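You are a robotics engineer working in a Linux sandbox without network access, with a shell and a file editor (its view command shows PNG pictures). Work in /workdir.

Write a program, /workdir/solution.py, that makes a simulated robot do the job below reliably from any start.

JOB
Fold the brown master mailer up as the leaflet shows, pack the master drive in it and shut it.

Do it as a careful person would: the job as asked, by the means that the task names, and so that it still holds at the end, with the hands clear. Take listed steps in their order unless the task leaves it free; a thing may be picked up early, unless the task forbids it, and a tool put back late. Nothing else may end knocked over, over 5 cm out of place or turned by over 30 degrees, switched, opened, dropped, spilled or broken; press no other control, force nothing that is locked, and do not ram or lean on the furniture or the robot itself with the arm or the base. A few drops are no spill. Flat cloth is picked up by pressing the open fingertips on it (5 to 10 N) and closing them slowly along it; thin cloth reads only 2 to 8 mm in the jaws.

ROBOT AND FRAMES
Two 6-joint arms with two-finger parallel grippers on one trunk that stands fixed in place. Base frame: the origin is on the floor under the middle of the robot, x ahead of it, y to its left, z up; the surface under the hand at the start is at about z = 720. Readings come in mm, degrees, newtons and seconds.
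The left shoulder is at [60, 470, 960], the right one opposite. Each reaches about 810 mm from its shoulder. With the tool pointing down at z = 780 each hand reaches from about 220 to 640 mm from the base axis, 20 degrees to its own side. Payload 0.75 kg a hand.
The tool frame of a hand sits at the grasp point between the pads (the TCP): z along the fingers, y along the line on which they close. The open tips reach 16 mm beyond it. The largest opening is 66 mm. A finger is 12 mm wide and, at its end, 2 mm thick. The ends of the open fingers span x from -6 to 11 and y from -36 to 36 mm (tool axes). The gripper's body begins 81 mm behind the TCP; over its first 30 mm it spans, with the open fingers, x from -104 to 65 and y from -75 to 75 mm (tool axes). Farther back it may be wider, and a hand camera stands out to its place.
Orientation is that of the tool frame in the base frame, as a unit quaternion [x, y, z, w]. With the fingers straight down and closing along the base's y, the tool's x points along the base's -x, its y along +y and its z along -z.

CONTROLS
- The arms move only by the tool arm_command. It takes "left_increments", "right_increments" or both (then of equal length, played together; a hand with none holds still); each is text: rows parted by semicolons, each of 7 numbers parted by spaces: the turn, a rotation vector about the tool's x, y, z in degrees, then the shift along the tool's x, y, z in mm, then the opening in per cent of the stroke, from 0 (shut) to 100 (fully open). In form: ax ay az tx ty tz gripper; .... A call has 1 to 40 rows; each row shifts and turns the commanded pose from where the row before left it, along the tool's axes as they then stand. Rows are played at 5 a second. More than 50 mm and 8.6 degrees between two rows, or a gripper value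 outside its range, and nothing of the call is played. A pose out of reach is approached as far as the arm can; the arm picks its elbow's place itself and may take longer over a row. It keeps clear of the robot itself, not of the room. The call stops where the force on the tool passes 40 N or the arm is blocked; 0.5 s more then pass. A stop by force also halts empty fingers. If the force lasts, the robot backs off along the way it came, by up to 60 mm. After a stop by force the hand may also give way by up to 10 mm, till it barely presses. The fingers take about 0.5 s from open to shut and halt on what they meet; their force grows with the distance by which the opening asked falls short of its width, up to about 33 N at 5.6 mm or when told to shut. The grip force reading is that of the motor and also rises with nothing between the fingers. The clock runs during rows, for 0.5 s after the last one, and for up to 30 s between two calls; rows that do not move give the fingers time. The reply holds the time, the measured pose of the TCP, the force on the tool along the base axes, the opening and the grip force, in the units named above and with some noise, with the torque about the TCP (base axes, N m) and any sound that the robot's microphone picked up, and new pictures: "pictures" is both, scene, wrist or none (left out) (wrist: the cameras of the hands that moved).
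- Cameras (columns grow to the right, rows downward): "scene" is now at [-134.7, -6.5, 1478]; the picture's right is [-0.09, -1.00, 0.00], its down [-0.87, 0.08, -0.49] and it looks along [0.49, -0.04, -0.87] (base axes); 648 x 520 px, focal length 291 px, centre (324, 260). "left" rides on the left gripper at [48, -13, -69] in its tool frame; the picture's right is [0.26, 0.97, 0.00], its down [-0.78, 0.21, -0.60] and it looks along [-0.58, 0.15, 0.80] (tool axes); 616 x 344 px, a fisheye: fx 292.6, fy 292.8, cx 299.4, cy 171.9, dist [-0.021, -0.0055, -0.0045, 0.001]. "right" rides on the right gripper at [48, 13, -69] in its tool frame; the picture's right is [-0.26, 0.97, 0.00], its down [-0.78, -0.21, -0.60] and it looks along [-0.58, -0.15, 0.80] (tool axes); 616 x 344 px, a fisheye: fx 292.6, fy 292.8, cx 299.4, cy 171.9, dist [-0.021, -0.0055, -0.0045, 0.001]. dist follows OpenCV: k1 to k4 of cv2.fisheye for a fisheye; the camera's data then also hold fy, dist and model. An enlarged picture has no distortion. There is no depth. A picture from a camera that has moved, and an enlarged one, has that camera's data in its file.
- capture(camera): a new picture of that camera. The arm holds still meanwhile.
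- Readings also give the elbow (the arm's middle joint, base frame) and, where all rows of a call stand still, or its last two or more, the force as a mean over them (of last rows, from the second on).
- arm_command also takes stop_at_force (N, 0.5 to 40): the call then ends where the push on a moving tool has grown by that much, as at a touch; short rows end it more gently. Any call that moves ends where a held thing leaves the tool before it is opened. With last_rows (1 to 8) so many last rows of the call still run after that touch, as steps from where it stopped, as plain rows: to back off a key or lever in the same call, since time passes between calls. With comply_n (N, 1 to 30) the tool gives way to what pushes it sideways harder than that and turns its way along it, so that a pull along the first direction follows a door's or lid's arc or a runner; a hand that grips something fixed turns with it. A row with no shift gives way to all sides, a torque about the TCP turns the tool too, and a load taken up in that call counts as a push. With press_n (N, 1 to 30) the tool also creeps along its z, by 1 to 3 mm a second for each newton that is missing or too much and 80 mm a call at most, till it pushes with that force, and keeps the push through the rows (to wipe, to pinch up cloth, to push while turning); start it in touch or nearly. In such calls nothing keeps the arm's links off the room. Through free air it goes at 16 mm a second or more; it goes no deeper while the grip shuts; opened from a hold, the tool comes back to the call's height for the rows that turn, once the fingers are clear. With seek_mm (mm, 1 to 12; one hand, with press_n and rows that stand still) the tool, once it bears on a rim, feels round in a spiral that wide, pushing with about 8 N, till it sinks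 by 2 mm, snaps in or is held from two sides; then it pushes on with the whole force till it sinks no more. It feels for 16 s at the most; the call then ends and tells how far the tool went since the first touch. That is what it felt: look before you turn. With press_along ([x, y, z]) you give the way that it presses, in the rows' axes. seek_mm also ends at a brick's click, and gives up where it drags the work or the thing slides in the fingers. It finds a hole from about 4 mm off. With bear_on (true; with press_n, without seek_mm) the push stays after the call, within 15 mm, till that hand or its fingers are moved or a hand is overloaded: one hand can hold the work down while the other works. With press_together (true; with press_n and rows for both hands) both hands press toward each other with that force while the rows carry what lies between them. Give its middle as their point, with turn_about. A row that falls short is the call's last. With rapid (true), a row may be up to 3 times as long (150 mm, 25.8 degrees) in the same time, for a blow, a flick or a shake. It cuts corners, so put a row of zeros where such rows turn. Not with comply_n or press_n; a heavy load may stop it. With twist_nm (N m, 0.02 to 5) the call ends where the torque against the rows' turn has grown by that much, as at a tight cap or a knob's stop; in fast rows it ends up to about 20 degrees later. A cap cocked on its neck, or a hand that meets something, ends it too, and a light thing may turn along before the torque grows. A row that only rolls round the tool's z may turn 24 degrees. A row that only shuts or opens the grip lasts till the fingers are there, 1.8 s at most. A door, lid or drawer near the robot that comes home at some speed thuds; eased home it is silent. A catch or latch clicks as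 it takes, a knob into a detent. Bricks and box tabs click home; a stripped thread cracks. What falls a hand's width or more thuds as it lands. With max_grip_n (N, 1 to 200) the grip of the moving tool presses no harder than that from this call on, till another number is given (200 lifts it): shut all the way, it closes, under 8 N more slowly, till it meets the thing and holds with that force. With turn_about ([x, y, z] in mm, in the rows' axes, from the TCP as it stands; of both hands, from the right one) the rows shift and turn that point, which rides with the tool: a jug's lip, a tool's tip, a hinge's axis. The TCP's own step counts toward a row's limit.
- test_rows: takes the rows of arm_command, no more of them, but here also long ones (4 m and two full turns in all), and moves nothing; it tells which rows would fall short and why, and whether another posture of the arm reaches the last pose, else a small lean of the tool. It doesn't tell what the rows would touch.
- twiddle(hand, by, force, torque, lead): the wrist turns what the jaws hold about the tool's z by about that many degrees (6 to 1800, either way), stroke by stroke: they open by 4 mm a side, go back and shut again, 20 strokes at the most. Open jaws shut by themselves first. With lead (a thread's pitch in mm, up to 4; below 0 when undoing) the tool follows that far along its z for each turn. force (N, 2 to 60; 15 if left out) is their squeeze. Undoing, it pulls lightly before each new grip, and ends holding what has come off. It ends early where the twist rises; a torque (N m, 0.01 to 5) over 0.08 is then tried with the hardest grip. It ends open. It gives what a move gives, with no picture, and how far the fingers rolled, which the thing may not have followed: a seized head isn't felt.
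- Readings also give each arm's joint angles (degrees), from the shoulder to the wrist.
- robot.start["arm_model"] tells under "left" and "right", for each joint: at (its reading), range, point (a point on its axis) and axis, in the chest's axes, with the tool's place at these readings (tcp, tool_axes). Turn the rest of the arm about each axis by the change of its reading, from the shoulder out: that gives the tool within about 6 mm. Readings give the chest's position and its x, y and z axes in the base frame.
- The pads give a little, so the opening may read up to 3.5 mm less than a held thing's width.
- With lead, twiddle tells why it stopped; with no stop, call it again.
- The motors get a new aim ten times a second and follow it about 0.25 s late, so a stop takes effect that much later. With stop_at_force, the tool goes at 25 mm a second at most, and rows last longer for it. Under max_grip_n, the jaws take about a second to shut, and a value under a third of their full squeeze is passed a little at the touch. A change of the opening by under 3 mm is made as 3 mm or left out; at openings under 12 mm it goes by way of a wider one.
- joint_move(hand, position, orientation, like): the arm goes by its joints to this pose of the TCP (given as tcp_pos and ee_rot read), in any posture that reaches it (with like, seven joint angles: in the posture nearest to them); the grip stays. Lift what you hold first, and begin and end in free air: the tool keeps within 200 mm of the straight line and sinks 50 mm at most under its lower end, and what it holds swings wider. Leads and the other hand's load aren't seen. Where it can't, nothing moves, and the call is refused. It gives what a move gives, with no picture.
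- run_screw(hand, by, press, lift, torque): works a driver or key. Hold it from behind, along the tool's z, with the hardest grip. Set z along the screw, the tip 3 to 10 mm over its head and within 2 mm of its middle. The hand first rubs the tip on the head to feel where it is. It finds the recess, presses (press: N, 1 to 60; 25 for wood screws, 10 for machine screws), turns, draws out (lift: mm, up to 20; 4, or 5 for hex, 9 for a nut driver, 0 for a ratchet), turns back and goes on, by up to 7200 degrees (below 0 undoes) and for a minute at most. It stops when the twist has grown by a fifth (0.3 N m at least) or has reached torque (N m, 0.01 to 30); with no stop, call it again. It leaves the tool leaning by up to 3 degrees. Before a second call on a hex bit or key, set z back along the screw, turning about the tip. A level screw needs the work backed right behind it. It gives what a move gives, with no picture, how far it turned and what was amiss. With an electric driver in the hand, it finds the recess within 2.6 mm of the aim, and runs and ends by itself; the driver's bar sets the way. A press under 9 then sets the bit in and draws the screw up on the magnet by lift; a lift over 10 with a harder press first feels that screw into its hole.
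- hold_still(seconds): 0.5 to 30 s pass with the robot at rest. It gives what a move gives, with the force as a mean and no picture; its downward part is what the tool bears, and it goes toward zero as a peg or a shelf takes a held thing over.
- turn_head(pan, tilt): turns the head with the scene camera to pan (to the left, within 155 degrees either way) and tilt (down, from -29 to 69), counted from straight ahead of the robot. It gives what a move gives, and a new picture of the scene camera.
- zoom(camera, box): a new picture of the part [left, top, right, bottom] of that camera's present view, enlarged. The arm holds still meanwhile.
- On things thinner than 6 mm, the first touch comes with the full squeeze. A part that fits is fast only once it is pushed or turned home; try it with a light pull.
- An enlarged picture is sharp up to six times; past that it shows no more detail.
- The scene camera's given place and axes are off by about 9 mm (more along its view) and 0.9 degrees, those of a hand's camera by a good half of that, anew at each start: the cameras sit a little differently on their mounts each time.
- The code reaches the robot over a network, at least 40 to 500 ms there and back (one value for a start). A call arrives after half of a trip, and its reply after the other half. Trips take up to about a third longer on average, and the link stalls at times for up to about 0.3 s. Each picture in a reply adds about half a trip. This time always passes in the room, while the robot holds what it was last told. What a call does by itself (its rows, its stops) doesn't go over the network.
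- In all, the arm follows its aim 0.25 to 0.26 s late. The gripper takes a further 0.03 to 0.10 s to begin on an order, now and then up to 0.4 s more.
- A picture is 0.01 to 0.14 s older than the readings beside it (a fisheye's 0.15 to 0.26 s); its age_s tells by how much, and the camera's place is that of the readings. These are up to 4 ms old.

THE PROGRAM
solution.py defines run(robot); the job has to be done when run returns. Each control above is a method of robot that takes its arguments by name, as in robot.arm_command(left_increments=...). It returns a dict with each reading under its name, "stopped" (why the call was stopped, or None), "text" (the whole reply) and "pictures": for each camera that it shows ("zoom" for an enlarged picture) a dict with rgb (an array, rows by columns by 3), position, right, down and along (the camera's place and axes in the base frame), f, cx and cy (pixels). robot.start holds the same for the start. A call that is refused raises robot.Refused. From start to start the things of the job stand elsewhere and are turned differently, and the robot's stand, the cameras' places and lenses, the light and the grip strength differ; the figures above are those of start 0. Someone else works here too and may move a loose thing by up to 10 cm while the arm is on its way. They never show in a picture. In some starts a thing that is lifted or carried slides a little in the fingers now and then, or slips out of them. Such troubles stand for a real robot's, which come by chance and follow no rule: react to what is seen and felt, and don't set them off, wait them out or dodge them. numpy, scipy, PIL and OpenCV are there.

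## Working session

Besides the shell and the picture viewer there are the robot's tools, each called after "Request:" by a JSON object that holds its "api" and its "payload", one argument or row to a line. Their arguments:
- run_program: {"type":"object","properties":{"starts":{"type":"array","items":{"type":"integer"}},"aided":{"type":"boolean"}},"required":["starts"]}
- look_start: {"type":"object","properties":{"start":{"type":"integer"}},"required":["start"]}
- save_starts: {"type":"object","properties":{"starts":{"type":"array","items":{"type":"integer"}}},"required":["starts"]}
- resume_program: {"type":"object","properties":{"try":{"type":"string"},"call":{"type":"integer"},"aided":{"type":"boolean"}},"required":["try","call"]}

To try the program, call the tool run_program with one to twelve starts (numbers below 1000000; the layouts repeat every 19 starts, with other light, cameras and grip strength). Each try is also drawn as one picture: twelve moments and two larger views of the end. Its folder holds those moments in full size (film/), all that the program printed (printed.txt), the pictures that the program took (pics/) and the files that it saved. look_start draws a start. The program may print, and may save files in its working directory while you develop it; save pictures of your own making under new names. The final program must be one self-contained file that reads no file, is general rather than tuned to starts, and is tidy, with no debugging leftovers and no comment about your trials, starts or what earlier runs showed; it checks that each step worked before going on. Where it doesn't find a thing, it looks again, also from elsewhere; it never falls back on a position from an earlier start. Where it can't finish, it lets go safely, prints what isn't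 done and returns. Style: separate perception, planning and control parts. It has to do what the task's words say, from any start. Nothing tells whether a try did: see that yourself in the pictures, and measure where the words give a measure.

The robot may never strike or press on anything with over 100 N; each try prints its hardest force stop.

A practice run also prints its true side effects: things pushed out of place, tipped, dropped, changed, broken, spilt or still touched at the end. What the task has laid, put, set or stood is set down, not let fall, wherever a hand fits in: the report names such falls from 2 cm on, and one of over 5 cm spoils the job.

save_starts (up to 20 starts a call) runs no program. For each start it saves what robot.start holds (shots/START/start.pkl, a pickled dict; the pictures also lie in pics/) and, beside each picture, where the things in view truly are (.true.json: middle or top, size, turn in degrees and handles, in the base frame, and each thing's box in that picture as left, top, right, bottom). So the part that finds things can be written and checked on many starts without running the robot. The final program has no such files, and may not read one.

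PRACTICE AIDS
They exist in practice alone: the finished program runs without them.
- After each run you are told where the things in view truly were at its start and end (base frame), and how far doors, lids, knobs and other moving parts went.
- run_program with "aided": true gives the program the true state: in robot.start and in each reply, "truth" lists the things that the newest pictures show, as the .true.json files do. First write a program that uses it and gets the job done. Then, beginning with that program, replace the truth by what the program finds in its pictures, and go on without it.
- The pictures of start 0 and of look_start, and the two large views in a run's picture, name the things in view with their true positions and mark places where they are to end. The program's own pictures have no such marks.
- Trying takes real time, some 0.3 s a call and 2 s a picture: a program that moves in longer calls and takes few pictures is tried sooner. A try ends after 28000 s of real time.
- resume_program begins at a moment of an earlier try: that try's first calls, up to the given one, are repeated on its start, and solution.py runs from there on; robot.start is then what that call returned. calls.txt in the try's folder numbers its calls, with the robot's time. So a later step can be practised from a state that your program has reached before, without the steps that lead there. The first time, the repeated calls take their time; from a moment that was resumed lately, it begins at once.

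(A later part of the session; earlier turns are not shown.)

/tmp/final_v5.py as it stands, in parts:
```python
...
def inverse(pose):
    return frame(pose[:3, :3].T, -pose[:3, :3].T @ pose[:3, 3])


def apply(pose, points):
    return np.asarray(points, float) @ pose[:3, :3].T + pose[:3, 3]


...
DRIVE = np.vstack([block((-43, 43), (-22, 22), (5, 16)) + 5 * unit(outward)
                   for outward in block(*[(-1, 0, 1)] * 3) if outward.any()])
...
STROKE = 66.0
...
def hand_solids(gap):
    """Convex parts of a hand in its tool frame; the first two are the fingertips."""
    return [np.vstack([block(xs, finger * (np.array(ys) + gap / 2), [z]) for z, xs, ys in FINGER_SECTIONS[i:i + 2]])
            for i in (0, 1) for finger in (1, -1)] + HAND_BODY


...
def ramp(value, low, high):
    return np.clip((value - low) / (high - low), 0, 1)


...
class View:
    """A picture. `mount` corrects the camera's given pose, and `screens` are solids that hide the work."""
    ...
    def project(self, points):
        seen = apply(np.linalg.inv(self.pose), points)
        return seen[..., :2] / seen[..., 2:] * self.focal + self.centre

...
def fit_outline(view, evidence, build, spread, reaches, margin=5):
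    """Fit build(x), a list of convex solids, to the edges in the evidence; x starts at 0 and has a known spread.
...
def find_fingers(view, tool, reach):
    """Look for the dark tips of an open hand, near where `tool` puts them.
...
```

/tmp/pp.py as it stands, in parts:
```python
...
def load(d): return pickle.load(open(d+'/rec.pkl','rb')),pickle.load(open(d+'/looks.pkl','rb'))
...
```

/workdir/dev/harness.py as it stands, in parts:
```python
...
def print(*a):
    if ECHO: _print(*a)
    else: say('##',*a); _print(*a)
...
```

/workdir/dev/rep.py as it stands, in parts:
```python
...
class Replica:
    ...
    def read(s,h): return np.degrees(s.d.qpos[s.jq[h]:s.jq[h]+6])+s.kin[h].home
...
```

Request:
{"api": "run_program", "payload": {
  "starts": [5002,5003,5004,5006,5007,5011],
  "aided": true
}}

```text
start 5002: the program ran to its end; ended at 99 s after 52 calls; force stops 0; side effects: none; picture: runs/082_start5002/film.png
truly, at the start (base frame, mm): brown master mailer middle [351.0, -3.0, 721.0], turned -66.0 degrees; master drive middle [392.0, -247.0, 730.0], turned 13.0 degrees; brown master mailer inside top [355.0, -2.0, 723.0], turned -66.0 degrees; brown master mailer left outer wall middle [305.0, 102.0, 721.0], turned to -0.0 degrees (shut 90.0, open 0.0); brown master mailer left back ear middle [382.0, 130.0, 721.0], turned to 0.0 degrees (shut 90.0, open 0.0); microphone sleeve middle [450.0, -445.0, 768.0], turned -90.0 degrees; brown master mailer left wall top middle [293.0, 129.0, 721.0], turned to 0.0 degrees (shut 90.0, open 0.0); brown master mailer back wall middle [427.0, 30.0, 721.0], turned to -0.0 degrees (shut 90.0, open 0.0); brown master mailer left inner wall middle [281.0, 156.0, 721.0], turned to 0.0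 degrees (shut 90.0, open 0.0); brown master mailer left front ear middle [232.0, 64.0, 721.0], turned to -0.0 degrees (shut 90.0, open 0.0); brown master mailer front wall middle [276.0, -37.0, 721.0], turned to 0.0 degrees (shut 90.0, open 0.0); brown master mailer left lid wing middle [464.0, 151.0, 721.0], turned to 0.0 degrees (shut 90.0, open 0.0); microphone capsule middle [360.0, -445.0, 745.0], turned -90.0 degrees; microphone grille middle [270.0, -445.0, 753.0], turned -90.0 degrees; brown master mailer lid middle [502.0, 63.0, 721.0], turned to -0.0 degrees (shut 90.0, open 0.0); brown master mailer right outer wall middle [398.0, -109.0, 721.0], turned to -0.0 degrees (shut 90.0, open 0.0)
truly, at the end (base frame, mm): brown master mailer middle [351.0, -3.0, 721.0], turned -66.0 degrees; master drive middle [493.0, -245.0, 730.0], turned 91.0 degrees; brown master mailer inside top [355.0, -2.0, 723.0], turned -66.0 degrees; microphone grille middle [270.0, -445.0, 753.0], turned -90.0 degrees; brown master mailer right front ear middle [321.0, -137.0, 721.0], turned to -0.0 degrees (shut 90.0, open 0.0); brown master mailer right inner wall middle [421.0, -163.0, 721.0], turned to 0.0 degrees (shut 90.0, open 0.0); brown master mailer right wall top middle [410.0, -136.0, 721.0], turned to 0.0 degrees (shut 90.0, open 0.0); microphone capsule middle [360.0, -445.0, 745.0], turned -90.0 degrees; brown master mailer left inner wall middle [281.0, 156.0, 721.0], turned to 0.0 degrees (shut 90.0, open 0.0); microphone sleeve middle [450.0, -445.0, 768.0], turned -90.0 degrees; brown master mailer right outer wall middle [398.0, -109.0, 721.0], turned to -0.0 degrees (shut 90.0, open 0.0); brown master mailer left wall top middle [293.0, 129.0, 721.0], turned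 to 0.0 degrees (shut 90.0, open 0.0); brown master mailer left back ear middle [382.0, 130.0, 721.0], turned to 0.0 degrees (shut 90.0, open 0.0); brown master mailer left outer wall middle [305.0, 102.0, 721.0], turned to -0.0 degrees (shut 90.0, open 0.0); brown master mailer front wall middle [276.0, -37.0, 721.0], turned to 0.0 degrees (shut 90.0, open 0.0); brown master mailer left lid wing middle [464.0, 151.0, 721.0], turned to 0.0 degrees (shut 90.0, open 0.0)
truly, parts that move: brown master mailer left outer wall turns from 90 (shut) to 0 (open) degrees: -0 at the start, -0 to -0 on the way, -0 at the end; brown master mailer left back ear turns from 90 (shut) to 0 (open) degrees: 0 at the start, 0 to 0 on the way, 0 at the end; brown master mailer left wall top turns from 90 (shut) to 0 (open) degrees: 0 at the start, 0 to 0 on the way, 0 at the end; brown master mailer back wall turns from 90 (shut) to 0 (open) degrees: -0 at the start, -0 to -0 on the way, -0 at the end; brown master mailer left inner wall turns from 90 (shut) to 0 (open) degrees: 0 at the start, 0 to 0 on the way, 0 at the end; brown master mailer left front ear turns from 90 (shut) to 0 (open) degrees: -0 at the start, -0 to -0 on the way, -0 at the end; brown master mailer front wall turns from 90 (shut) to 0 (open) degrees: 0 at the start, 0 to 0 on the way, 0 at the end; brown master mailer left lid wing turns from 90 (shut) to 0 (open) degrees: 0 at the start, 0 to 0 on the way, 0 at the end
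The mailer is folded, packed and shut.

start 5003: the program ran to its end; ended at 102 s after 52 calls; force stops 0; side effects: none; picture: runs/082_start5003/film.png
truly, at the start (base frame, mm): brown master mailer middle [278.0, 118.0, 721.0], turned -83.0 degrees; master drive middle [467.0, -90.0, 730.0], turned 107.0 degrees; brown master mailer inside top [282.0, 118.0, 723.0], turned -83.0 degrees; brown master mailer left lid wing middle [432.0, 232.0, 721.0], turned to 0.0 degrees (shut 90.0, open 0.0); brown master mailer left back ear middle [347.0, 236.0, 721.0], turned to 0.0 degrees (shut 90.0, open 0.0); brown master mailer lid middle [442.0, 137.0, 721.0], turned to -0.0 degrees (shut 90.0, open 0.0); brown master mailer back wall middle [361.0, 127.0, 721.0], turned to -0.0 degrees (shut 90.0, open 0.0); brown master mailer left outer wall middle [265.0, 232.0, 721.0], turned to -0.0 degrees (shut 90.0, open 0.0); brown master mailer left wall top middle [262.0, 261.0, 721.0], turned to 0.0 degrees (shut 90.0, open 0.0); brown master mailer tuck flap middle [519.0, 146.0, 721.0], turned to -0.0 degrees (shut 90.0, open 0.0); brown master mailer left inner wall middle [258.0, 291.0, 721.0], turned to 0.0 degrees (shut 90.0, open 0.0); brown master mailer right inner wall middle [299.0, -55.0, 721.0], turned to 0.0 degrees (shut 90.0, open 0.0); brown master mailer right wall top middle [295.0, -26.0, 721.0], turned to 0.0 degrees (shut 90.0, open 0.0); brown master mailer right outer wall middle [292.0, 3.0, 721.0], turned to -0.0 degrees (shut 90.0, open 0.0); brown master mailer right lid wing middle [454.0, 41.0, 721.0], turned to 0.0 degrees (shut 90.0, open 0.0); brown master mailer right front ear middle [210.0, -1.0, 721.0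], turned to -0.0 degrees (shut 90.0, open 0.0)
truly, at the end (base frame, mm): brown master mailer middle [278.0, 118.0, 721.0], turned -83.0 degrees; master drive middle [490.0, -132.0, 730.0], turned 90.0 degrees; brown master mailer inside top [282.0, 118.0, 723.0], turned -83.0 degrees; microphone grille middle [270.0, -295.0, 753.0], turned -90.0 degrees; microphone capsule middle [360.0, -295.0, 745.0], turned -90.0 degrees; microphone sleeve middle [450.0, -295.0, 768.0], turned -90.0 degrees; brown master mailer left inner wall middle [258.0, 291.0, 721.0], turned to 0.0 degrees (shut 90.0, open 0.0); brown master mailer left wall top middle [262.0, 261.0, 721.0], turned to 0.0 degrees (shut 90.0, open 0.0); brown master mailer left back ear middle [347.0, 236.0, 721.0], turned to 0.0 degrees (shut 90.0, open 0.0); brown master mailer left outer wall middle [265.0, 232.0, 721.0], turned to -0.0 degrees (shut 90.0, open 0.0); valve microphone chassis middle [380.0, -435.0, 796.0], turned -90.0 degrees; brown master mailer left lid wing middle [432.0, 232.0, 721.0], turned to 0.0 degrees (shut 90.0, open 0.0); brown master mailer left front ear middle [185.0, 217.0, 721.0], turned to -0.0 degrees (shut 90.0, open 0.0); brown master mailer back wall middle [361.0, 127.0, 721.0], turned to -0.0 degrees (shut 90.0, open 0.0); brown master mailer right inner wall middle [299.0, -55.0, 721.0], turned to 0.0 degrees (shut 90.0, open 0.0); brown master mailer lid middle [442.0, 137.0, 721.0], turned to -0.0 degrees (shut 90.0, open 0.0)
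truly, parts that move: brown master mailer left lid wing turns from 90 (shut) to 0 (open) degrees: 0 at the start, 0 to 0 on the way, 0 at the end; brown master mailer left back ear turns from 90 (shut) to 0 (open) degrees: 0 at the start, 0 to 0 on the way, 0 at the end; brown master mailer lid turns from 90 (shut) to 0 (open) degrees: -0 at the start, -0 to -0 on the way, -0 at the end; brown master mailer back wall turns from 90 (shut) to 0 (open) degrees: -0 at the start, -0 to -0 on the way, -0 at the end; brown master mailer left outer wall turns from 90 (shut) to 0 (open) degrees: -0 at the start, -0 to -0 on the way, -0 at the end; brown master mailer left wall top turns from 90 (shut) to 0 (open) degrees: 0 at the start, 0 to 0 on the way, 0 at the end; brown master mailer tuck flap turns from 90 (shut) to 0 (open) degrees: -0 at the start, -0 to -0 on the way, -0 at the end; brown master mailer left inner wall turns from 90 (shut) to 0 (open) degrees: 0 at the start, 0 to 0 on the way, 0 at the end
The mailer is folded, packed and shut.

start 5004: the program ran to its end; ended at 118 s after 52 calls; force stops 0; side effects: none; picture: runs/082_start5004/film.png
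truly, at the start (base frame, mm): brown master mailer middle [345.0, 90.0, 721.0], turned -125.0 degrees; master drive middle [491.0, -219.0, 730.0], turned -123.0 degrees; brown master mailer inside top [348.0, 88.0, 723.0], turned -125.0 degrees; brown master mailer left outer wall middle [411.0, 184.0, 721.0], turned to -0.0 degrees (shut 90.0, open 0.0); brown master mailer left wall top middle [428.0, 209.0, 721.0], turned to 0.0 degrees (shut 90.0, open 0.0); brown master mailer left back ear middle [475.0, 133.0, 721.0], turned to 0.0 degrees (shut 90.0, open 0.0); brown master mailer left front ear middle [341.0, 227.0, 721.0], turned to -0.0 degrees (shut 90.0, open 0.0); brown master mailer back wall middle [413.0, 42.0, 721.0], turned to -0.0 degrees (shut 90.0, open 0.0); brown master mailer left inner wall middle [445.0, 233.0, 721.0], turned to 0.0 degrees (shut 90.0, open 0.0); brown master mailer front wall middle [277.0, 137.0, 721.0], turned to 0.0 degrees (shut 90.0, open 0.0); brown master mailer right lid wing middle [426.0, -84.0, 721.0], turned to 0.0 degrees (shut 90.0, open 0.0); brown master mailer right back ear middle [349.0, -47.0, 721.0], turned to 0.0 degrees (shut 90.0, open 0.0); brown master mailer left lid wing middle [536.0, 74.0, 721.0], turned to 0.0 degrees (shut 90.0, open 0.0); brown master mailer lid middle [480.0, -4.0, 721.0], turned to -0.0 degrees (shut 90.0, open 0.0); brown master mailer right outer wall middle [279.0, -4.0, 721.0], turned to -0.0 degrees (shut 90.0, open 0.0); microphone sleeve middle [450.0, -395.0, 768.0], turned -90.0 degrees
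truly, at the end (base frame, mm): brown master mailer middle [345.0, 90.0, 721.0], turned -125.0 degrees; master drive middle [491.0, -181.0, 730.0], turned -90.0 degrees; brown master mailer inside top [348.0, 88.0, 723.0], turned -125.0 degrees; microphone grille middle [270.0, -395.0, 753.0], turned -90.0 degrees; brown master mailer left front ear middle [341.0, 227.0, 721.0], turned to -0.0 degrees (shut 90.0, open 0.0); microphone capsule middle [360.0, -395.0, 745.0], turned -90.0 degrees; microphone sleeve middle [450.0, -395.0, 768.0], turned -90.0 degrees; brown master mailer left inner wall middle [445.0, 233.0, 721.0], turned to 0.0 degrees (shut 90.0, open 0.0); brown master mailer left wall top middle [428.0, 209.0, 721.0], turned to 0.0 degrees (shut 90.0, open 0.0); brown master mailer left outer wall middle [411.0, 184.0, 721.0], turned to -0.0 degrees (shut 90.0, open 0.0); brown master mailer front wall middle [277.0, 137.0, 721.0], turned to 0.0 degrees (shut 90.0, open 0.0); brown master mailer right lid wing middle [426.0, -84.0, 721.0], turned to 0.0 degrees (shut 90.0, open 0.0); brown master mailer right back ear middle [349.0, -47.0, 721.0], turned to 0.0 degrees (shut 90.0, open 0.0); brown master mailer right inner wall middle [245.0, -53.0, 721.0], turned to 0.0 degrees (shut 90.0, open 0.0); brown master mailer right wall top middle [262.0, -29.0, 721.0], turned to 0.0 degrees (shut 90.0, open 0.0); brown master mailer left back ear middle [475.0, 133.0, 721.0], turned to 0.0 degrees (shut 90.0, open 0.0)
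truly, parts that move: brown master mailer left outer wall turns from 90 (shut) to 0 (open) degrees: -0 at the start, -0 to -0 on the way, -0 at the end; brown master mailer left wall top turns from 90 (shut) to 0 (open) degrees: 0 at the start, 0 to 0 on the way, 0 at the end; brown master mailer left back ear turns from 90 (shut) to 0 (open) degrees: 0 at the start, 0 to 0 on the way, 0 at the end; brown master mailer left front ear turns from 90 (shut) to 0 (open) degrees: -0 at the start, -0 to -0 on the way, -0 at the end; brown master mailer back wall turns from 90 (shut) to 0 (open) degrees: -0 at the start, -0 to -0 on the way, -0 at the end; brown master mailer left inner wall turns from 90 (shut) to 0 (open) degrees: 0 at the start, 0 to 0 on the way, 0 at the end; brown master mailer front wall turns from 90 (shut) to 0 (open) degrees: 0 at the start, 0 to 0 on the way, 0 at the end; brown master mailer right lid wing turns from 90 (shut) to 0 (open) degrees: 0 at the start, 0 to 0 on the way, 0 at the end
The mailer is folded, packed and shut.

start 5006: the program ran to its end; ended at 92 s after 52 calls; force stops 0; side effects: none; picture: runs/082_start5006/film.png
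truly, at the start (base frame, mm): brown master mailer middle [283.0, 114.0, 721.0], turned -130.0 degrees; master drive middle [472.0, -147.0, 730.0], turned -13.0 degrees; brown master mailer inside top [286.0, 111.0, 723.0], turned -130.0 degrees; brown master mailer right lid wing middle [349.0, -66.0, 721.0], turned to 0.0 degrees (shut 90.0, open 0.0); brown master mailer right back ear middle [276.0, -23.0, 721.0], turned to 0.0 degrees (shut 90.0, open 0.0); brown master mailer lid middle [410.0, 9.0, 721.0], turned to -0.0 degrees (shut 90.0, open 0.0); brown master mailer left outer wall middle [357.0, 202.0, 721.0], turned to -0.0 degrees (shut 90.0, open 0.0); brown master mailer tuck flap middle [470.0, -41.0, 721.0], turned to -0.0 degrees (shut 90.0, open 0.0); brown master mailer front wall middle [220.0, 166.0, 721.0], turned to 0.0 degrees (shut 90.0, open 0.0); brown master mailer left wall top middle [376.0, 225.0, 721.0], turned to 0.0 degrees (shut 90.0, open 0.0); brown master mailer left front ear middle [290.0, 250.0, 721.0], turned to -0.0 degrees (shut 90.0, open 0.0); brown master mailer back wall middle [347.0, 61.0, 721.0], turned to -0.0 degrees (shut 90.0, open 0.0); brown master mailer left back ear middle [416.0, 146.0, 721.0], turned to 0.0 degrees (shut 90.0, open 0.0); brown master mailer left inner wall middle [394.0, 248.0, 721.0], turned to 0.0 degrees (shut 90.0, open 0.0); brown master mailer right outer wall middle [210.0, 25.0, 721.0], turned to -0.0 degrees (shut 90.0, open 0.0); brown master mailer right wall top middle [191.0, 2.0, 721.0], turned to 0.0 degrees (shut 90.0, open 0.0)
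truly, at the end (base frame, mm): brown master mailer middle [283.0, 114.0, 721.0], turned -130.0 degrees; master drive middle [492.0, -169.0, 730.0], turned -89.0 degrees; brown master mailer inside top [286.0, 111.0, 723.0], turned -130.0 degrees; microphone sleeve middle [400.0, -345.0, 768.0], turned -90.0 degrees; microphone grille middle [220.0, -345.0, 753.0], turned -90.0 degrees; microphone capsule middle [310.0, -345.0, 745.0], turned -90.0 degrees; brown master mailer left front ear middle [290.0, 250.0, 721.0], turned to -0.0 degrees (shut 90.0, open 0.0); brown master mailer left inner wall middle [394.0, 248.0, 721.0], turned to 0.0 degrees (shut 90.0, open 0.0); brown master mailer left wall top middle [376.0, 225.0, 721.0], turned to 0.0 degrees (shut 90.0, open 0.0); brown master mailer left outer wall middle [357.0, 202.0, 721.0], turned to -0.0 degrees (shut 90.0, open 0.0); brown master mailer front wall middle [220.0, 166.0, 721.0], turned to 0.0 degrees (shut 90.0, open 0.0); brown master mailer right lid wing middle [349.0, -66.0, 721.0], turned to 0.0 degrees (shut 90.0, open 0.0); valve microphone chassis middle [330.0, -485.0, 796.0], turned -90.0 degrees; brown master mailer left back ear middle [416.0, 146.0, 721.0], turned to 0.0 degrees (shut 90.0, open 0.0); brown master mailer right back ear middle [276.0, -23.0, 721.0], turned to 0.0 degrees (shut 90.0, open 0.0); brown master mailer back wall middle [347.0, 61.0, 721.0], turned to -0.0 degrees (shut 90.0, open 0.0)
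truly, parts that move: brown master mailer right lid wing turns from 90 (shut) to 0 (open) degrees: 0 at the start, 0 to 0 on the way, 0 at the end; brown master mailer right back ear turns from 90 (shut) to 0 (open) degrees: 0 at the start, 0 to 0 on the way, 0 at the end; brown master mailer lid turns from 90 (shut) to 0 (open) degrees: -0 at the start, -0 to -0 on the way, -0 at the end; brown master mailer left outer wall turns from 90 (shut) to 0 (open) degrees: -0 at the start, -0 to -0 on the way, -0 at the end; brown master mailer tuck flap turns from 90 (shut) to 0 (open) degrees: -0 at the start, -0 to -0 on the way, -0 at the end; brown master mailer front wall turns from 90 (shut) to 0 (open) degrees: 0 at the start, 0 to 0 on the way, 0 at the end; brown master mailer left wall top turns from 90 (shut) to 0 (open) degrees: 0 at the start, 0 to 0 on the way, 0 at the end; brown master mailer left front ear turns from 90 (shut) to 0 (open) degrees: -0 at the start, -0 to -0 on the way, -0 at the end
The mailer is folded, packed and shut.

start 5007: the program ran to its end; ended at 104 s after 53 calls; force stops 0; side effects: none; picture: runs/082_start5007/film.png
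truly, at the start (base frame, mm): brown master mailer middle [304.0, 232.0, 721.0], turned -86.0 degrees; master drive middle [319.0, -111.0, 730.0], turned -27.0 degrees; brown master mailer inside top [308.0, 232.0, 723.0], turned -86.0 degrees; brown master mailer right inner wall middle [317.0, 58.0, 721.0], turned to 0.0 degrees (shut 90.0, open 0.0); brown master mailer right wall top middle [315.0, 87.0, 721.0], turned to 0.0 degrees (shut 90.0, open 0.0); brown master mailer right outer wall middle [312.0, 117.0, 721.0], turned to -0.0 degrees (shut 90.0, open 0.0); brown master mailer right back ear middle [394.0, 128.0, 721.0], turned to 0.0 degrees (shut 90.0, open 0.0); brown master mailer right front ear middle [231.0, 117.0, 721.0], turned to -0.0 degrees (shut 90.0, open 0.0); brown master mailer left outer wall middle [296.0, 347.0, 721.0], turned to -0.0 degrees (shut 90.0, open 0.0); brown master mailer left wall top middle [294.0, 376.0, 721.0], turned to 0.0 degrees (shut 90.0, open 0.0); brown master mailer right lid wing middle [476.0, 148.0, 721.0], turned to 0.0 degrees (shut 90.0, open 0.0); brown master mailer left back ear middle [378.0, 347.0, 721.0], turned to 0.0 degrees (shut 90.0, open 0.0); brown master mailer left inner wall middle [292.0, 406.0, 721.0], turned to 0.0 degrees (shut 90.0, open 0.0); microphone grille middle [270.0, -245.0, 753.0], turned -90.0 degrees; microphone sleeve middle [450.0, -245.0, 768.0], turned -90.0 degrees; brown master mailer left front ear middle [215.0, 336.0, 721.0], turned to -0.0 degrees (shut 90.0, open 0.0)
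truly, at the end (base frame, mm): brown master mailer middle [304.0, 232.0, 721.0], turned -86.0 degrees; master drive middle [499.0, -118.0, 730.0], turned -91.0 degrees; brown master mailer inside top [308.0, 232.0, 723.0], turned -86.0 degrees; microphone grille middle [270.0, -245.0, 753.0], turned -90.0 degrees; microphone capsule middle [360.0, -245.0, 745.0], turned -90.0 degrees; microphone sleeve middle [450.0, -245.0, 768.0], turned -90.0 degrees; brown master mailer left outer wall middle [296.0, 347.0, 721.0], turned to -0.0 degrees (shut 90.0, open 0.0); brown master mailer left wall top middle [294.0, 376.0, 721.0], turned to 0.0 degrees (shut 90.0, open 0.0); brown master mailer left back ear middle [378.0, 347.0, 721.0], turned to 0.0 degrees (shut 90.0, open 0.0); brown master mailer left inner wall middle [292.0, 406.0, 721.0], turned to 0.0 degrees (shut 90.0, open 0.0); valve microphone chassis middle [380.0, -385.0, 796.0], turned -90.0 degrees; brown master mailer left front ear middle [215.0, 336.0, 721.0], turned to -0.0 degrees (shut 90.0, open 0.0); brown master mailer back wall middle [387.0, 238.0, 721.0], turned to -0.0 degrees (shut 90.0, open 0.0); brown master mailer front wall middle [222.0, 226.0, 721.0], turned to 0.0 degrees (shut 90.0, open 0.0); brown master mailer left lid wing middle [463.0, 340.0, 721.0], turned to 0.0 degrees (shut 90.0, open 0.0); brown master mailer lid middle [468.0, 244.0, 721.0], turned to -0.0 degrees (shut 90.0, open 0.0)
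truly, parts that move: brown master mailer right inner wall turns from 90 (shut) to 0 (open) degrees: 0 at the start, 0 to 0 on the way, 0 at the end; brown master mailer right wall top turns from 90 (shut) to 0 (open) degrees: 0 at the start, 0 to 0 on the way, 0 at the end; brown master mailer right outer wall turns from 90 (shut) to 0 (open) degrees: -0 at the start, -0 to -0 on the way, -0 at the end; brown master mailer right back ear turns from 90 (shut) to 0 (open) degrees: 0 at the start, 0 to 0 on the way, 0 at the end; brown master mailer right front ear turns from 90 (shut) to 0 (open) degrees: -0 at the start, -0 to -0 on the way, -0 at the end; brown master mailer left outer wall turns from 90 (shut) to 0 (open) degrees: -0 at the start, -0 to -0 on the way, -0 at the end; brown master mailer left wall top turns from 90 (shut) to 0 (open) degrees: 0 at the start, 0 to 0 on the way, 0 at the end; brown master mailer right lid wing turns from 90 (shut) to 0 (open) degrees: 0 at the start, 0 to 0 on the way, 0 at the end
The mailer is folded, packed and shut.

start 5011: the program ran to its end; ended at 132 s after 78 calls; force stops 0; side effects: none; picture: runs/082_start5011/film.png
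truly, at the start (base frame, mm): brown master mailer middle [320.0, -19.0, 721.0], turned -83.0 degrees; master drive middle [305.0, -287.0, 730.0], turned -85.0 degrees; brown master mailer inside top [324.0, -19.0, 723.0], turned -83.0 degrees; microphone sleeve middle [450.0, -445.0, 768.0], turned -90.0 degrees; microphone capsule middle [360.0, -445.0, 745.0], turned -90.0 degrees; brown master mailer left outer wall middle [307.0, 95.0, 721.0], turned to -0.0 degrees (shut 90.0, open 0.0); microphone grille middle [270.0, -445.0, 753.0], turned -90.0 degrees; brown master mailer left front ear middle [226.0, 80.0, 721.0], turned to -0.0 degrees (shut 90.0, open 0.0); brown master mailer left wall top middle [303.0, 125.0, 721.0], turned to 0.0 degrees (shut 90.0, open 0.0); brown master mailer front wall middle [238.0, -29.0, 721.0], turned to 0.0 degrees (shut 90.0, open 0.0); brown master mailer left inner wall middle [300.0, 154.0, 721.0], turned to 0.0 degrees (shut 90.0, open 0.0); brown master mailer left back ear middle [388.0, 99.0, 721.0], turned to 0.0 degrees (shut 90.0, open 0.0); brown master mailer back wall middle [403.0, -10.0, 721.0], turned to -0.0 degrees (shut 90.0, open 0.0); valve microphone chassis middle [380.0, -585.0, 796.0], turned -90.0 degrees; brown master mailer right inner wall middle [340.0, -192.0, 721.0], turned to 0.0 degrees (shut 90.0, open 0.0); microphone leaflet middle [688.0, -585.0, 853.0], turned -90.0 degrees
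truly, at the end (base frame, mm): brown master mailer middle [320.0, -19.0, 721.0], turned -83.0 degrees; master drive middle [492.0, -187.0, 730.0], turned -89.0 degrees; brown master mailer inside top [324.0, -19.0, 723.0], turned -83.0 degrees; brown master mailer right inner wall middle [340.0, -192.0, 721.0], turned to 0.0 degrees (shut 90.0, open 0.0); brown master mailer right wall top middle [337.0, -163.0, 721.0], turned to 0.0 degrees (shut 90.0, open 0.0); microphone grille middle [270.0, -445.0, 753.0], turned -90.0 degrees; brown master mailer right outer wall middle [333.0, -133.0, 721.0], turned to -0.0 degrees (shut 90.0, open 0.0); brown master mailer right front ear middle [252.0, -138.0, 721.0], turned to -0.0 degrees (shut 90.0, open 0.0); microphone capsule middle [360.0, -445.0, 745.0], turned -90.0 degrees; brown master mailer left inner wall middle [300.0, 154.0, 721.0], turned to 0.0 degrees (shut 90.0, open 0.0); microphone sleeve middle [450.0, -445.0, 768.0], turned -90.0 degrees; brown master mailer right back ear middle [414.0, -119.0, 721.0], turned to 0.0 degrees (shut 90.0, open 0.0); brown master mailer left wall top middle [303.0, 125.0, 721.0], turned to 0.0 degrees (shut 90.0, open 0.0); brown master mailer left outer wall middle [307.0, 95.0, 721.0], turned to -0.0 degrees (shut 90.0, open 0.0); brown master mailer left back ear middle [388.0, 99.0, 721.0], turned to 0.0 degrees (shut 90.0, open 0.0); brown master mailer front wall middle [238.0, -29.0, 721.0], turned to 0.0 degrees (shut 90.0, open 0.0)
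truly, parts that move: brown master mailer left outer wall turns from 90 (shut) to 0 (open) degrees: -0 at the start, -0 to -0 on the way, -0 at the end; brown master mailer left front ear turns from 90 (shut) to 0 (open) degrees: -0 at the start, -0 to -0 on the way, -0 at the end; brown master mailer left wall top turns from 90 (shut) to 0 (open) degrees: 0 at the start, 0 to 0 on the way, 0 at the end; brown master mailer front wall turns from 90 (shut) to 0 (open) degrees: 0 at the start, 0 to 0 on the way, 0 at the end; brown master mailer left inner wall turns from 90 (shut) to 0 (open) degrees: 0 at the start, 0 to 0 on the way, 0 at the end; brown master mailer left back ear turns from 90 (shut) to 0 (open) degrees: 0 at the start, 0 to 0 on the way, 0 at the end; brown master mailer back wall turns from 90 (shut) to 0 (open) degrees: -0 at the start, -0 to -0 on the way, -0 at the end; brown master mailer right inner wall turns from 90 (shut) to 0 (open) degrees: 0 at the start, 0 to 0 on the way, 0 at the end
laying the blank out: the drive has moved
The mailer is folded, packed and shut.
```

```bash
cd /workdir; cat > /tmp/wv.py <<'E'
import sys,glob,pickle
exec(open('/tmp/final_v5.py').read())
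def td(r):
    for x in r.get('truth',[]):
        if x['name']=='master drive': return x
ims=[]
for f in sorted(glob.glob('runs/082*/wrist*.pkl')):
    w=pickle.load(open(f,'rb')); L=pickle.load(open(f.rsplit('/',1)[0]+'/rec.pkl','rb')); c=w['call']
    a,b=td(L[c-1][2]),td(L[c+2][2]); r0,r1=L[c+1][2],L[c+2][2]
    y=Rotation.from_quat(r1['right_ee_rot']).as_matrix()[:,1]
    off=(np.array(a['centre'])-b['centre'])@y+(np.array(r1['right_tcp_pos'])-r0['right_tcp_pos'])@y
    nom=w['nom']; solids=[apply(nom,p) for p in hand_solids(STROKE)[:4]]
    view=View(w['pic'],np.eye(4),solids); drive=nom@inverse(w['tool'])@w['drive']
    im=np.ascontiguousarray(w['pic']['rgb'][...,::-1])
    for s,col in [(x,(255,255,0)) for x in solids]+[(apply(drive,DRIVE),(255,0,255))]:
        cv2.polylines(im,[cv2.convexHull(view.project(s).astype(np.int32))],True,col,1)
    print(f,im.shape,w['pic']['f'],'true off %.1f'%off,'fingers',len(find_fingers(view,nom,8)))
    ims.append(cv2.resize(im,(616,344)))
while len(ims)%3: ims.append(ims[0]*0)
cv2.imwrite('/tmp/m.png',np.vstack([np.hstack(ims[i:i+3]) for i in range(0,len(ims),3)]))
E
python3 /tmp/wv.py
```

```text
runs/082_start5002/wrist35.pkl (616, 616, 3) 307.0 true off -2.8 fingers 0
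runs/082_start5002/wrist47.pkl (616, 616, 3) 307.0 true off -1.6 fingers 0
runs/082_start5003/wrist35.pkl (616, 616, 3) 307.0 true off 1.7 fingers 0
runs/082_start5003/wrist47.pkl (616, 616, 3) 307.0 true off -0.6 fingers 0
runs/082_start5004/wrist35.pkl (616, 616, 3) 307.0 true off 1.1 fingers 0
runs/082_start5004/wrist47.pkl (616, 616, 3) 307.0 true off -1.8 fingers 0
runs/082_start5006/wrist35.pkl (616, 616, 3) 307.0 true off -1.2 fingers 0
runs/082_start5006/wrist47.pkl (616, 616, 3) 307.0 true off -3.2 fingers 0
runs/082_start5007/wrist36.pkl (616, 616, 3) 307.0 true off -1.6 fingers 0
runs/082_start5007/wrist48.pkl (616, 616, 3) 307.0 true off 3.4 fingers 0
runs/082_start5011/wrist35.pkl (616, 616, 3) 307.0 true off -0.6 fingers 0
runs/082_start5011/wrist61.pkl (616, 616, 3) 307.0 true off -2.5 fingers 0
runs/082_start5011/wrist73.pkl (616, 616, 3) 307.0 true off -1.7 fingers 0
```

View /tmp/m.png

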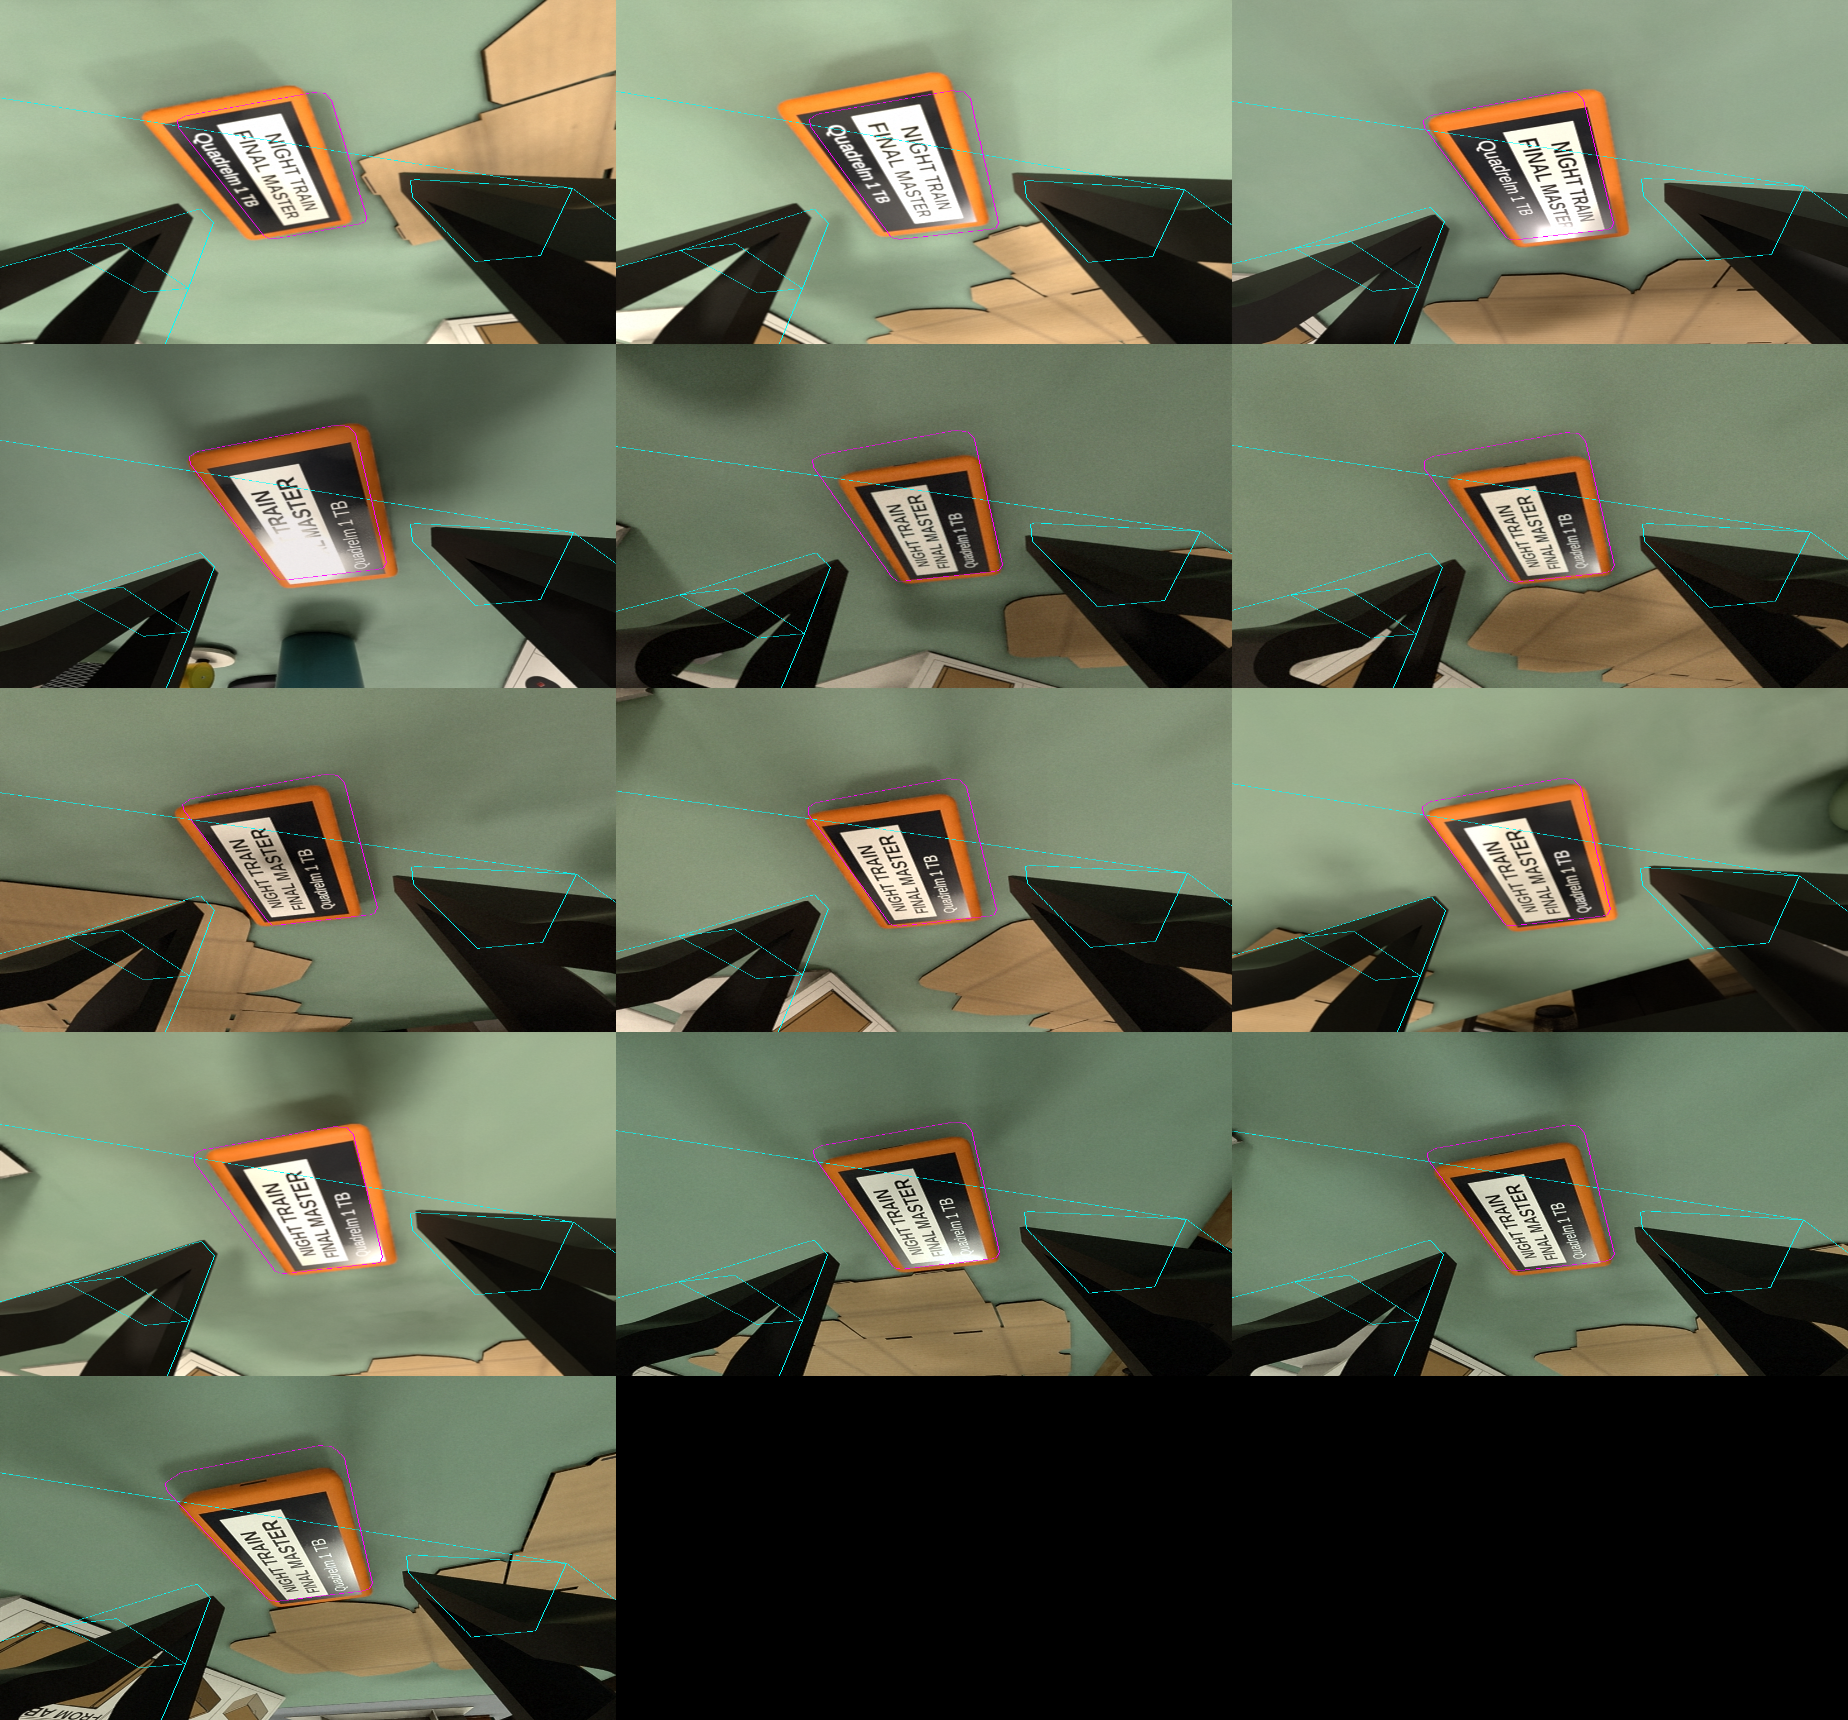

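```bash
cd /workdir; cat > /tmp/wv2.py <<'E'
import sys,glob,pickle
exec(open('/tmp/final_v5.py').read())
def td(r):
    for x in r.get('truth',[]):
        if x['name']=='master drive': return x
def measure(pic,tool,drive,draw=None):
    view=View(pic,np.eye(4))
    tips=[apply(tool,part) for part in hand_solids(STROKE)[:2]]
    dark=1-2*ramp(view.light/np.median(view.light),0.35,0.6)
    orange=2*ramp(view.redness-np.median(view.redness),0.45,0.65)-1
    xf,sf=fit_outline(view,dark,lambda x:[t+x for t in tips],[3,3,3],(8,4,2),1.5)
    solid=apply(drive,DRIVE)+xf
    xd,sd=fit_outline(view,orange,lambda x:[solid+x],[4,4,3],(10,5,2),2)
    if draw is not None:
        for s,col in [(t+xf,(255,255,0)) for t in tips]+[(solid+xd,(255,0,255))]:
            cv2.polylines(draw,[cv2.convexHull(view.project(s).astype(np.int32))],True,col,1)
    return xf,sf,xd,sd
ims=[];res=[]
np.set_printoptions(precision=1,suppress=True)
for f in sorted(glob.glob('runs/%s*/wrist*.pkl'%(sys.argv[1] if len(sys.argv)>1 else '082'))):
    w=pickle.load(open(f,'rb')); L=pickle.load(open(f.rsplit('/',1)[0]+'/rec.pkl','rb')); c=w['call']
    a,b=td(L[c-1][2]),td(L[c+2][2]); r0,r1=L[c+1][2],L[c+2][2]
    y=Rotation.from_quat(r1['right_ee_rot']).as_matrix()[:,1]
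    off=(np.array(a['centre'])-b['centre'])@y+(np.array(r1['right_tcp_pos'])-r0['right_tcp_pos'])@y
    nom=w['nom']; drive=nom@inverse(w['tool'])@w['drive']
    im=np.ascontiguousarray(w['pic']['rgb'][...,::-1])
    xf,sf,xd,sd=measure(w['pic'],nom,drive,im)
    line=[l for l in open(f.rsplit('/',1)[0]+'/out.txt') if l.startswith('%d '%(c+1))][0]
    print(f[9:],'true %.1f'%off,'meas %.1f'%(xd@nom[:3,1]),xf@nom[:3,:3],'%.2f'%sf,xd@nom[:3,:3],'%.2f'%sd,line.split('|r')[1].split('F')[0])
    res.append((off,xd@nom[:3,1]))
    ims.append(cv2.resize(im,(400,400)))
res=np.array(res); print(res[:,0].std(),(res[:,0]-res[:,1]).std(),(res[:,0]-res[:,1]).mean())
while len(ims)%5: ims.append(ims[0]*0)
cv2.imwrite('/tmp/m.png',np.vstack([np.hstack(ims[i:i+5]) for i in range(0,len(ims),5)]))
E
python3 /tmp/wv2.py
```

```text
start5002/wrist35.pkl true -2.8 meas -3.8 [ 6.1 -4.  -3.2] 0.64 [-1.  -3.8 -0.8] 1.00  235 -58 11 e 1 1 1 
start5002/wrist47.pkl true -1.6 meas -1.3 [ 5.3 -3.6 -1. ] 0.61 [ 3.1 -1.3 -2.8] 0.83  275 34 5 e 2 -1 -1 
start5003/wrist35.pkl true 1.7 meas 0.7 [-0.5  3.9 -7.5] 0.69 [-0.3  0.7 -1.5] 1.00  221 171 6 e 1 1 -0 
start5003/wrist47.pkl true -0.6 meas -0.9 [ 0.2  3.3 -7.3] 0.68 [-0.8 -0.9 -2.1] 1.00  265 187 4 e 1 -1 -2 
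start5004/wrist35.pkl true 1.1 meas 1.2 [-11.   -0.4   8.5] 0.66 [-1.3  1.2  2.4] 1.00  176 301 4 e 2 1 -2 
start5004/wrist47.pkl true -1.8 meas -0.8 [-12.    0.8  10. ] 0.66 [ 0.  -0.8  1.4] 1.00  144 278 4 e 2 0 -2 
start5006/wrist35.pkl true -1.2 meas 0.2 [-3.5 -6.5  1.3] 0.61 [0.9 0.2 2.7] 0.98  89 317 6 e 0 1 -0 
start5006/wrist47.pkl true -3.2 meas 0.3 [-4.2 -5.8  0.9] 0.64 [-1.3  0.3  3.3] 1.00  95 347 4 e 3 0 -2 
start5007/wrist36.pkl true -1.6 meas -0.8 [ 1.1  2.  -1.5] 0.64 [-4.3 -0.8 -1.7] 1.00  346 -8 5 e 1 0 -1 
start5007/wrist48.pkl true 3.4 meas 3.5 [1.  1.5 0.2] 0.65 [-1.4  3.5 -2.2] 1.00  366 168 5 e 1 0 -1 
start5011/wrist35.pkl true -0.6 meas 0.5 [-10.5  -1.5   3.4] 0.67 [3.6 0.5 0. ] 1.00  263 -45 6 e 2 -1 -0 
start5011/wrist61.pkl true -2.5 meas -0.9 [-11.3  -1.6   4.7] 0.67 [ 2.8 -0.9 -0.7] 1.00  292 151 5 e 3 -2 -1 
start5011/wrist73.pkl true -1.7 meas -0.4 [-11.4  -1.2   4.8] 0.65 [ 2.3 -0.4 -1.6] 1.00  187 151 5 e 0 -1 -1 
1.8238852791799327 1.1606548562038774 -0.6640900661950222
```

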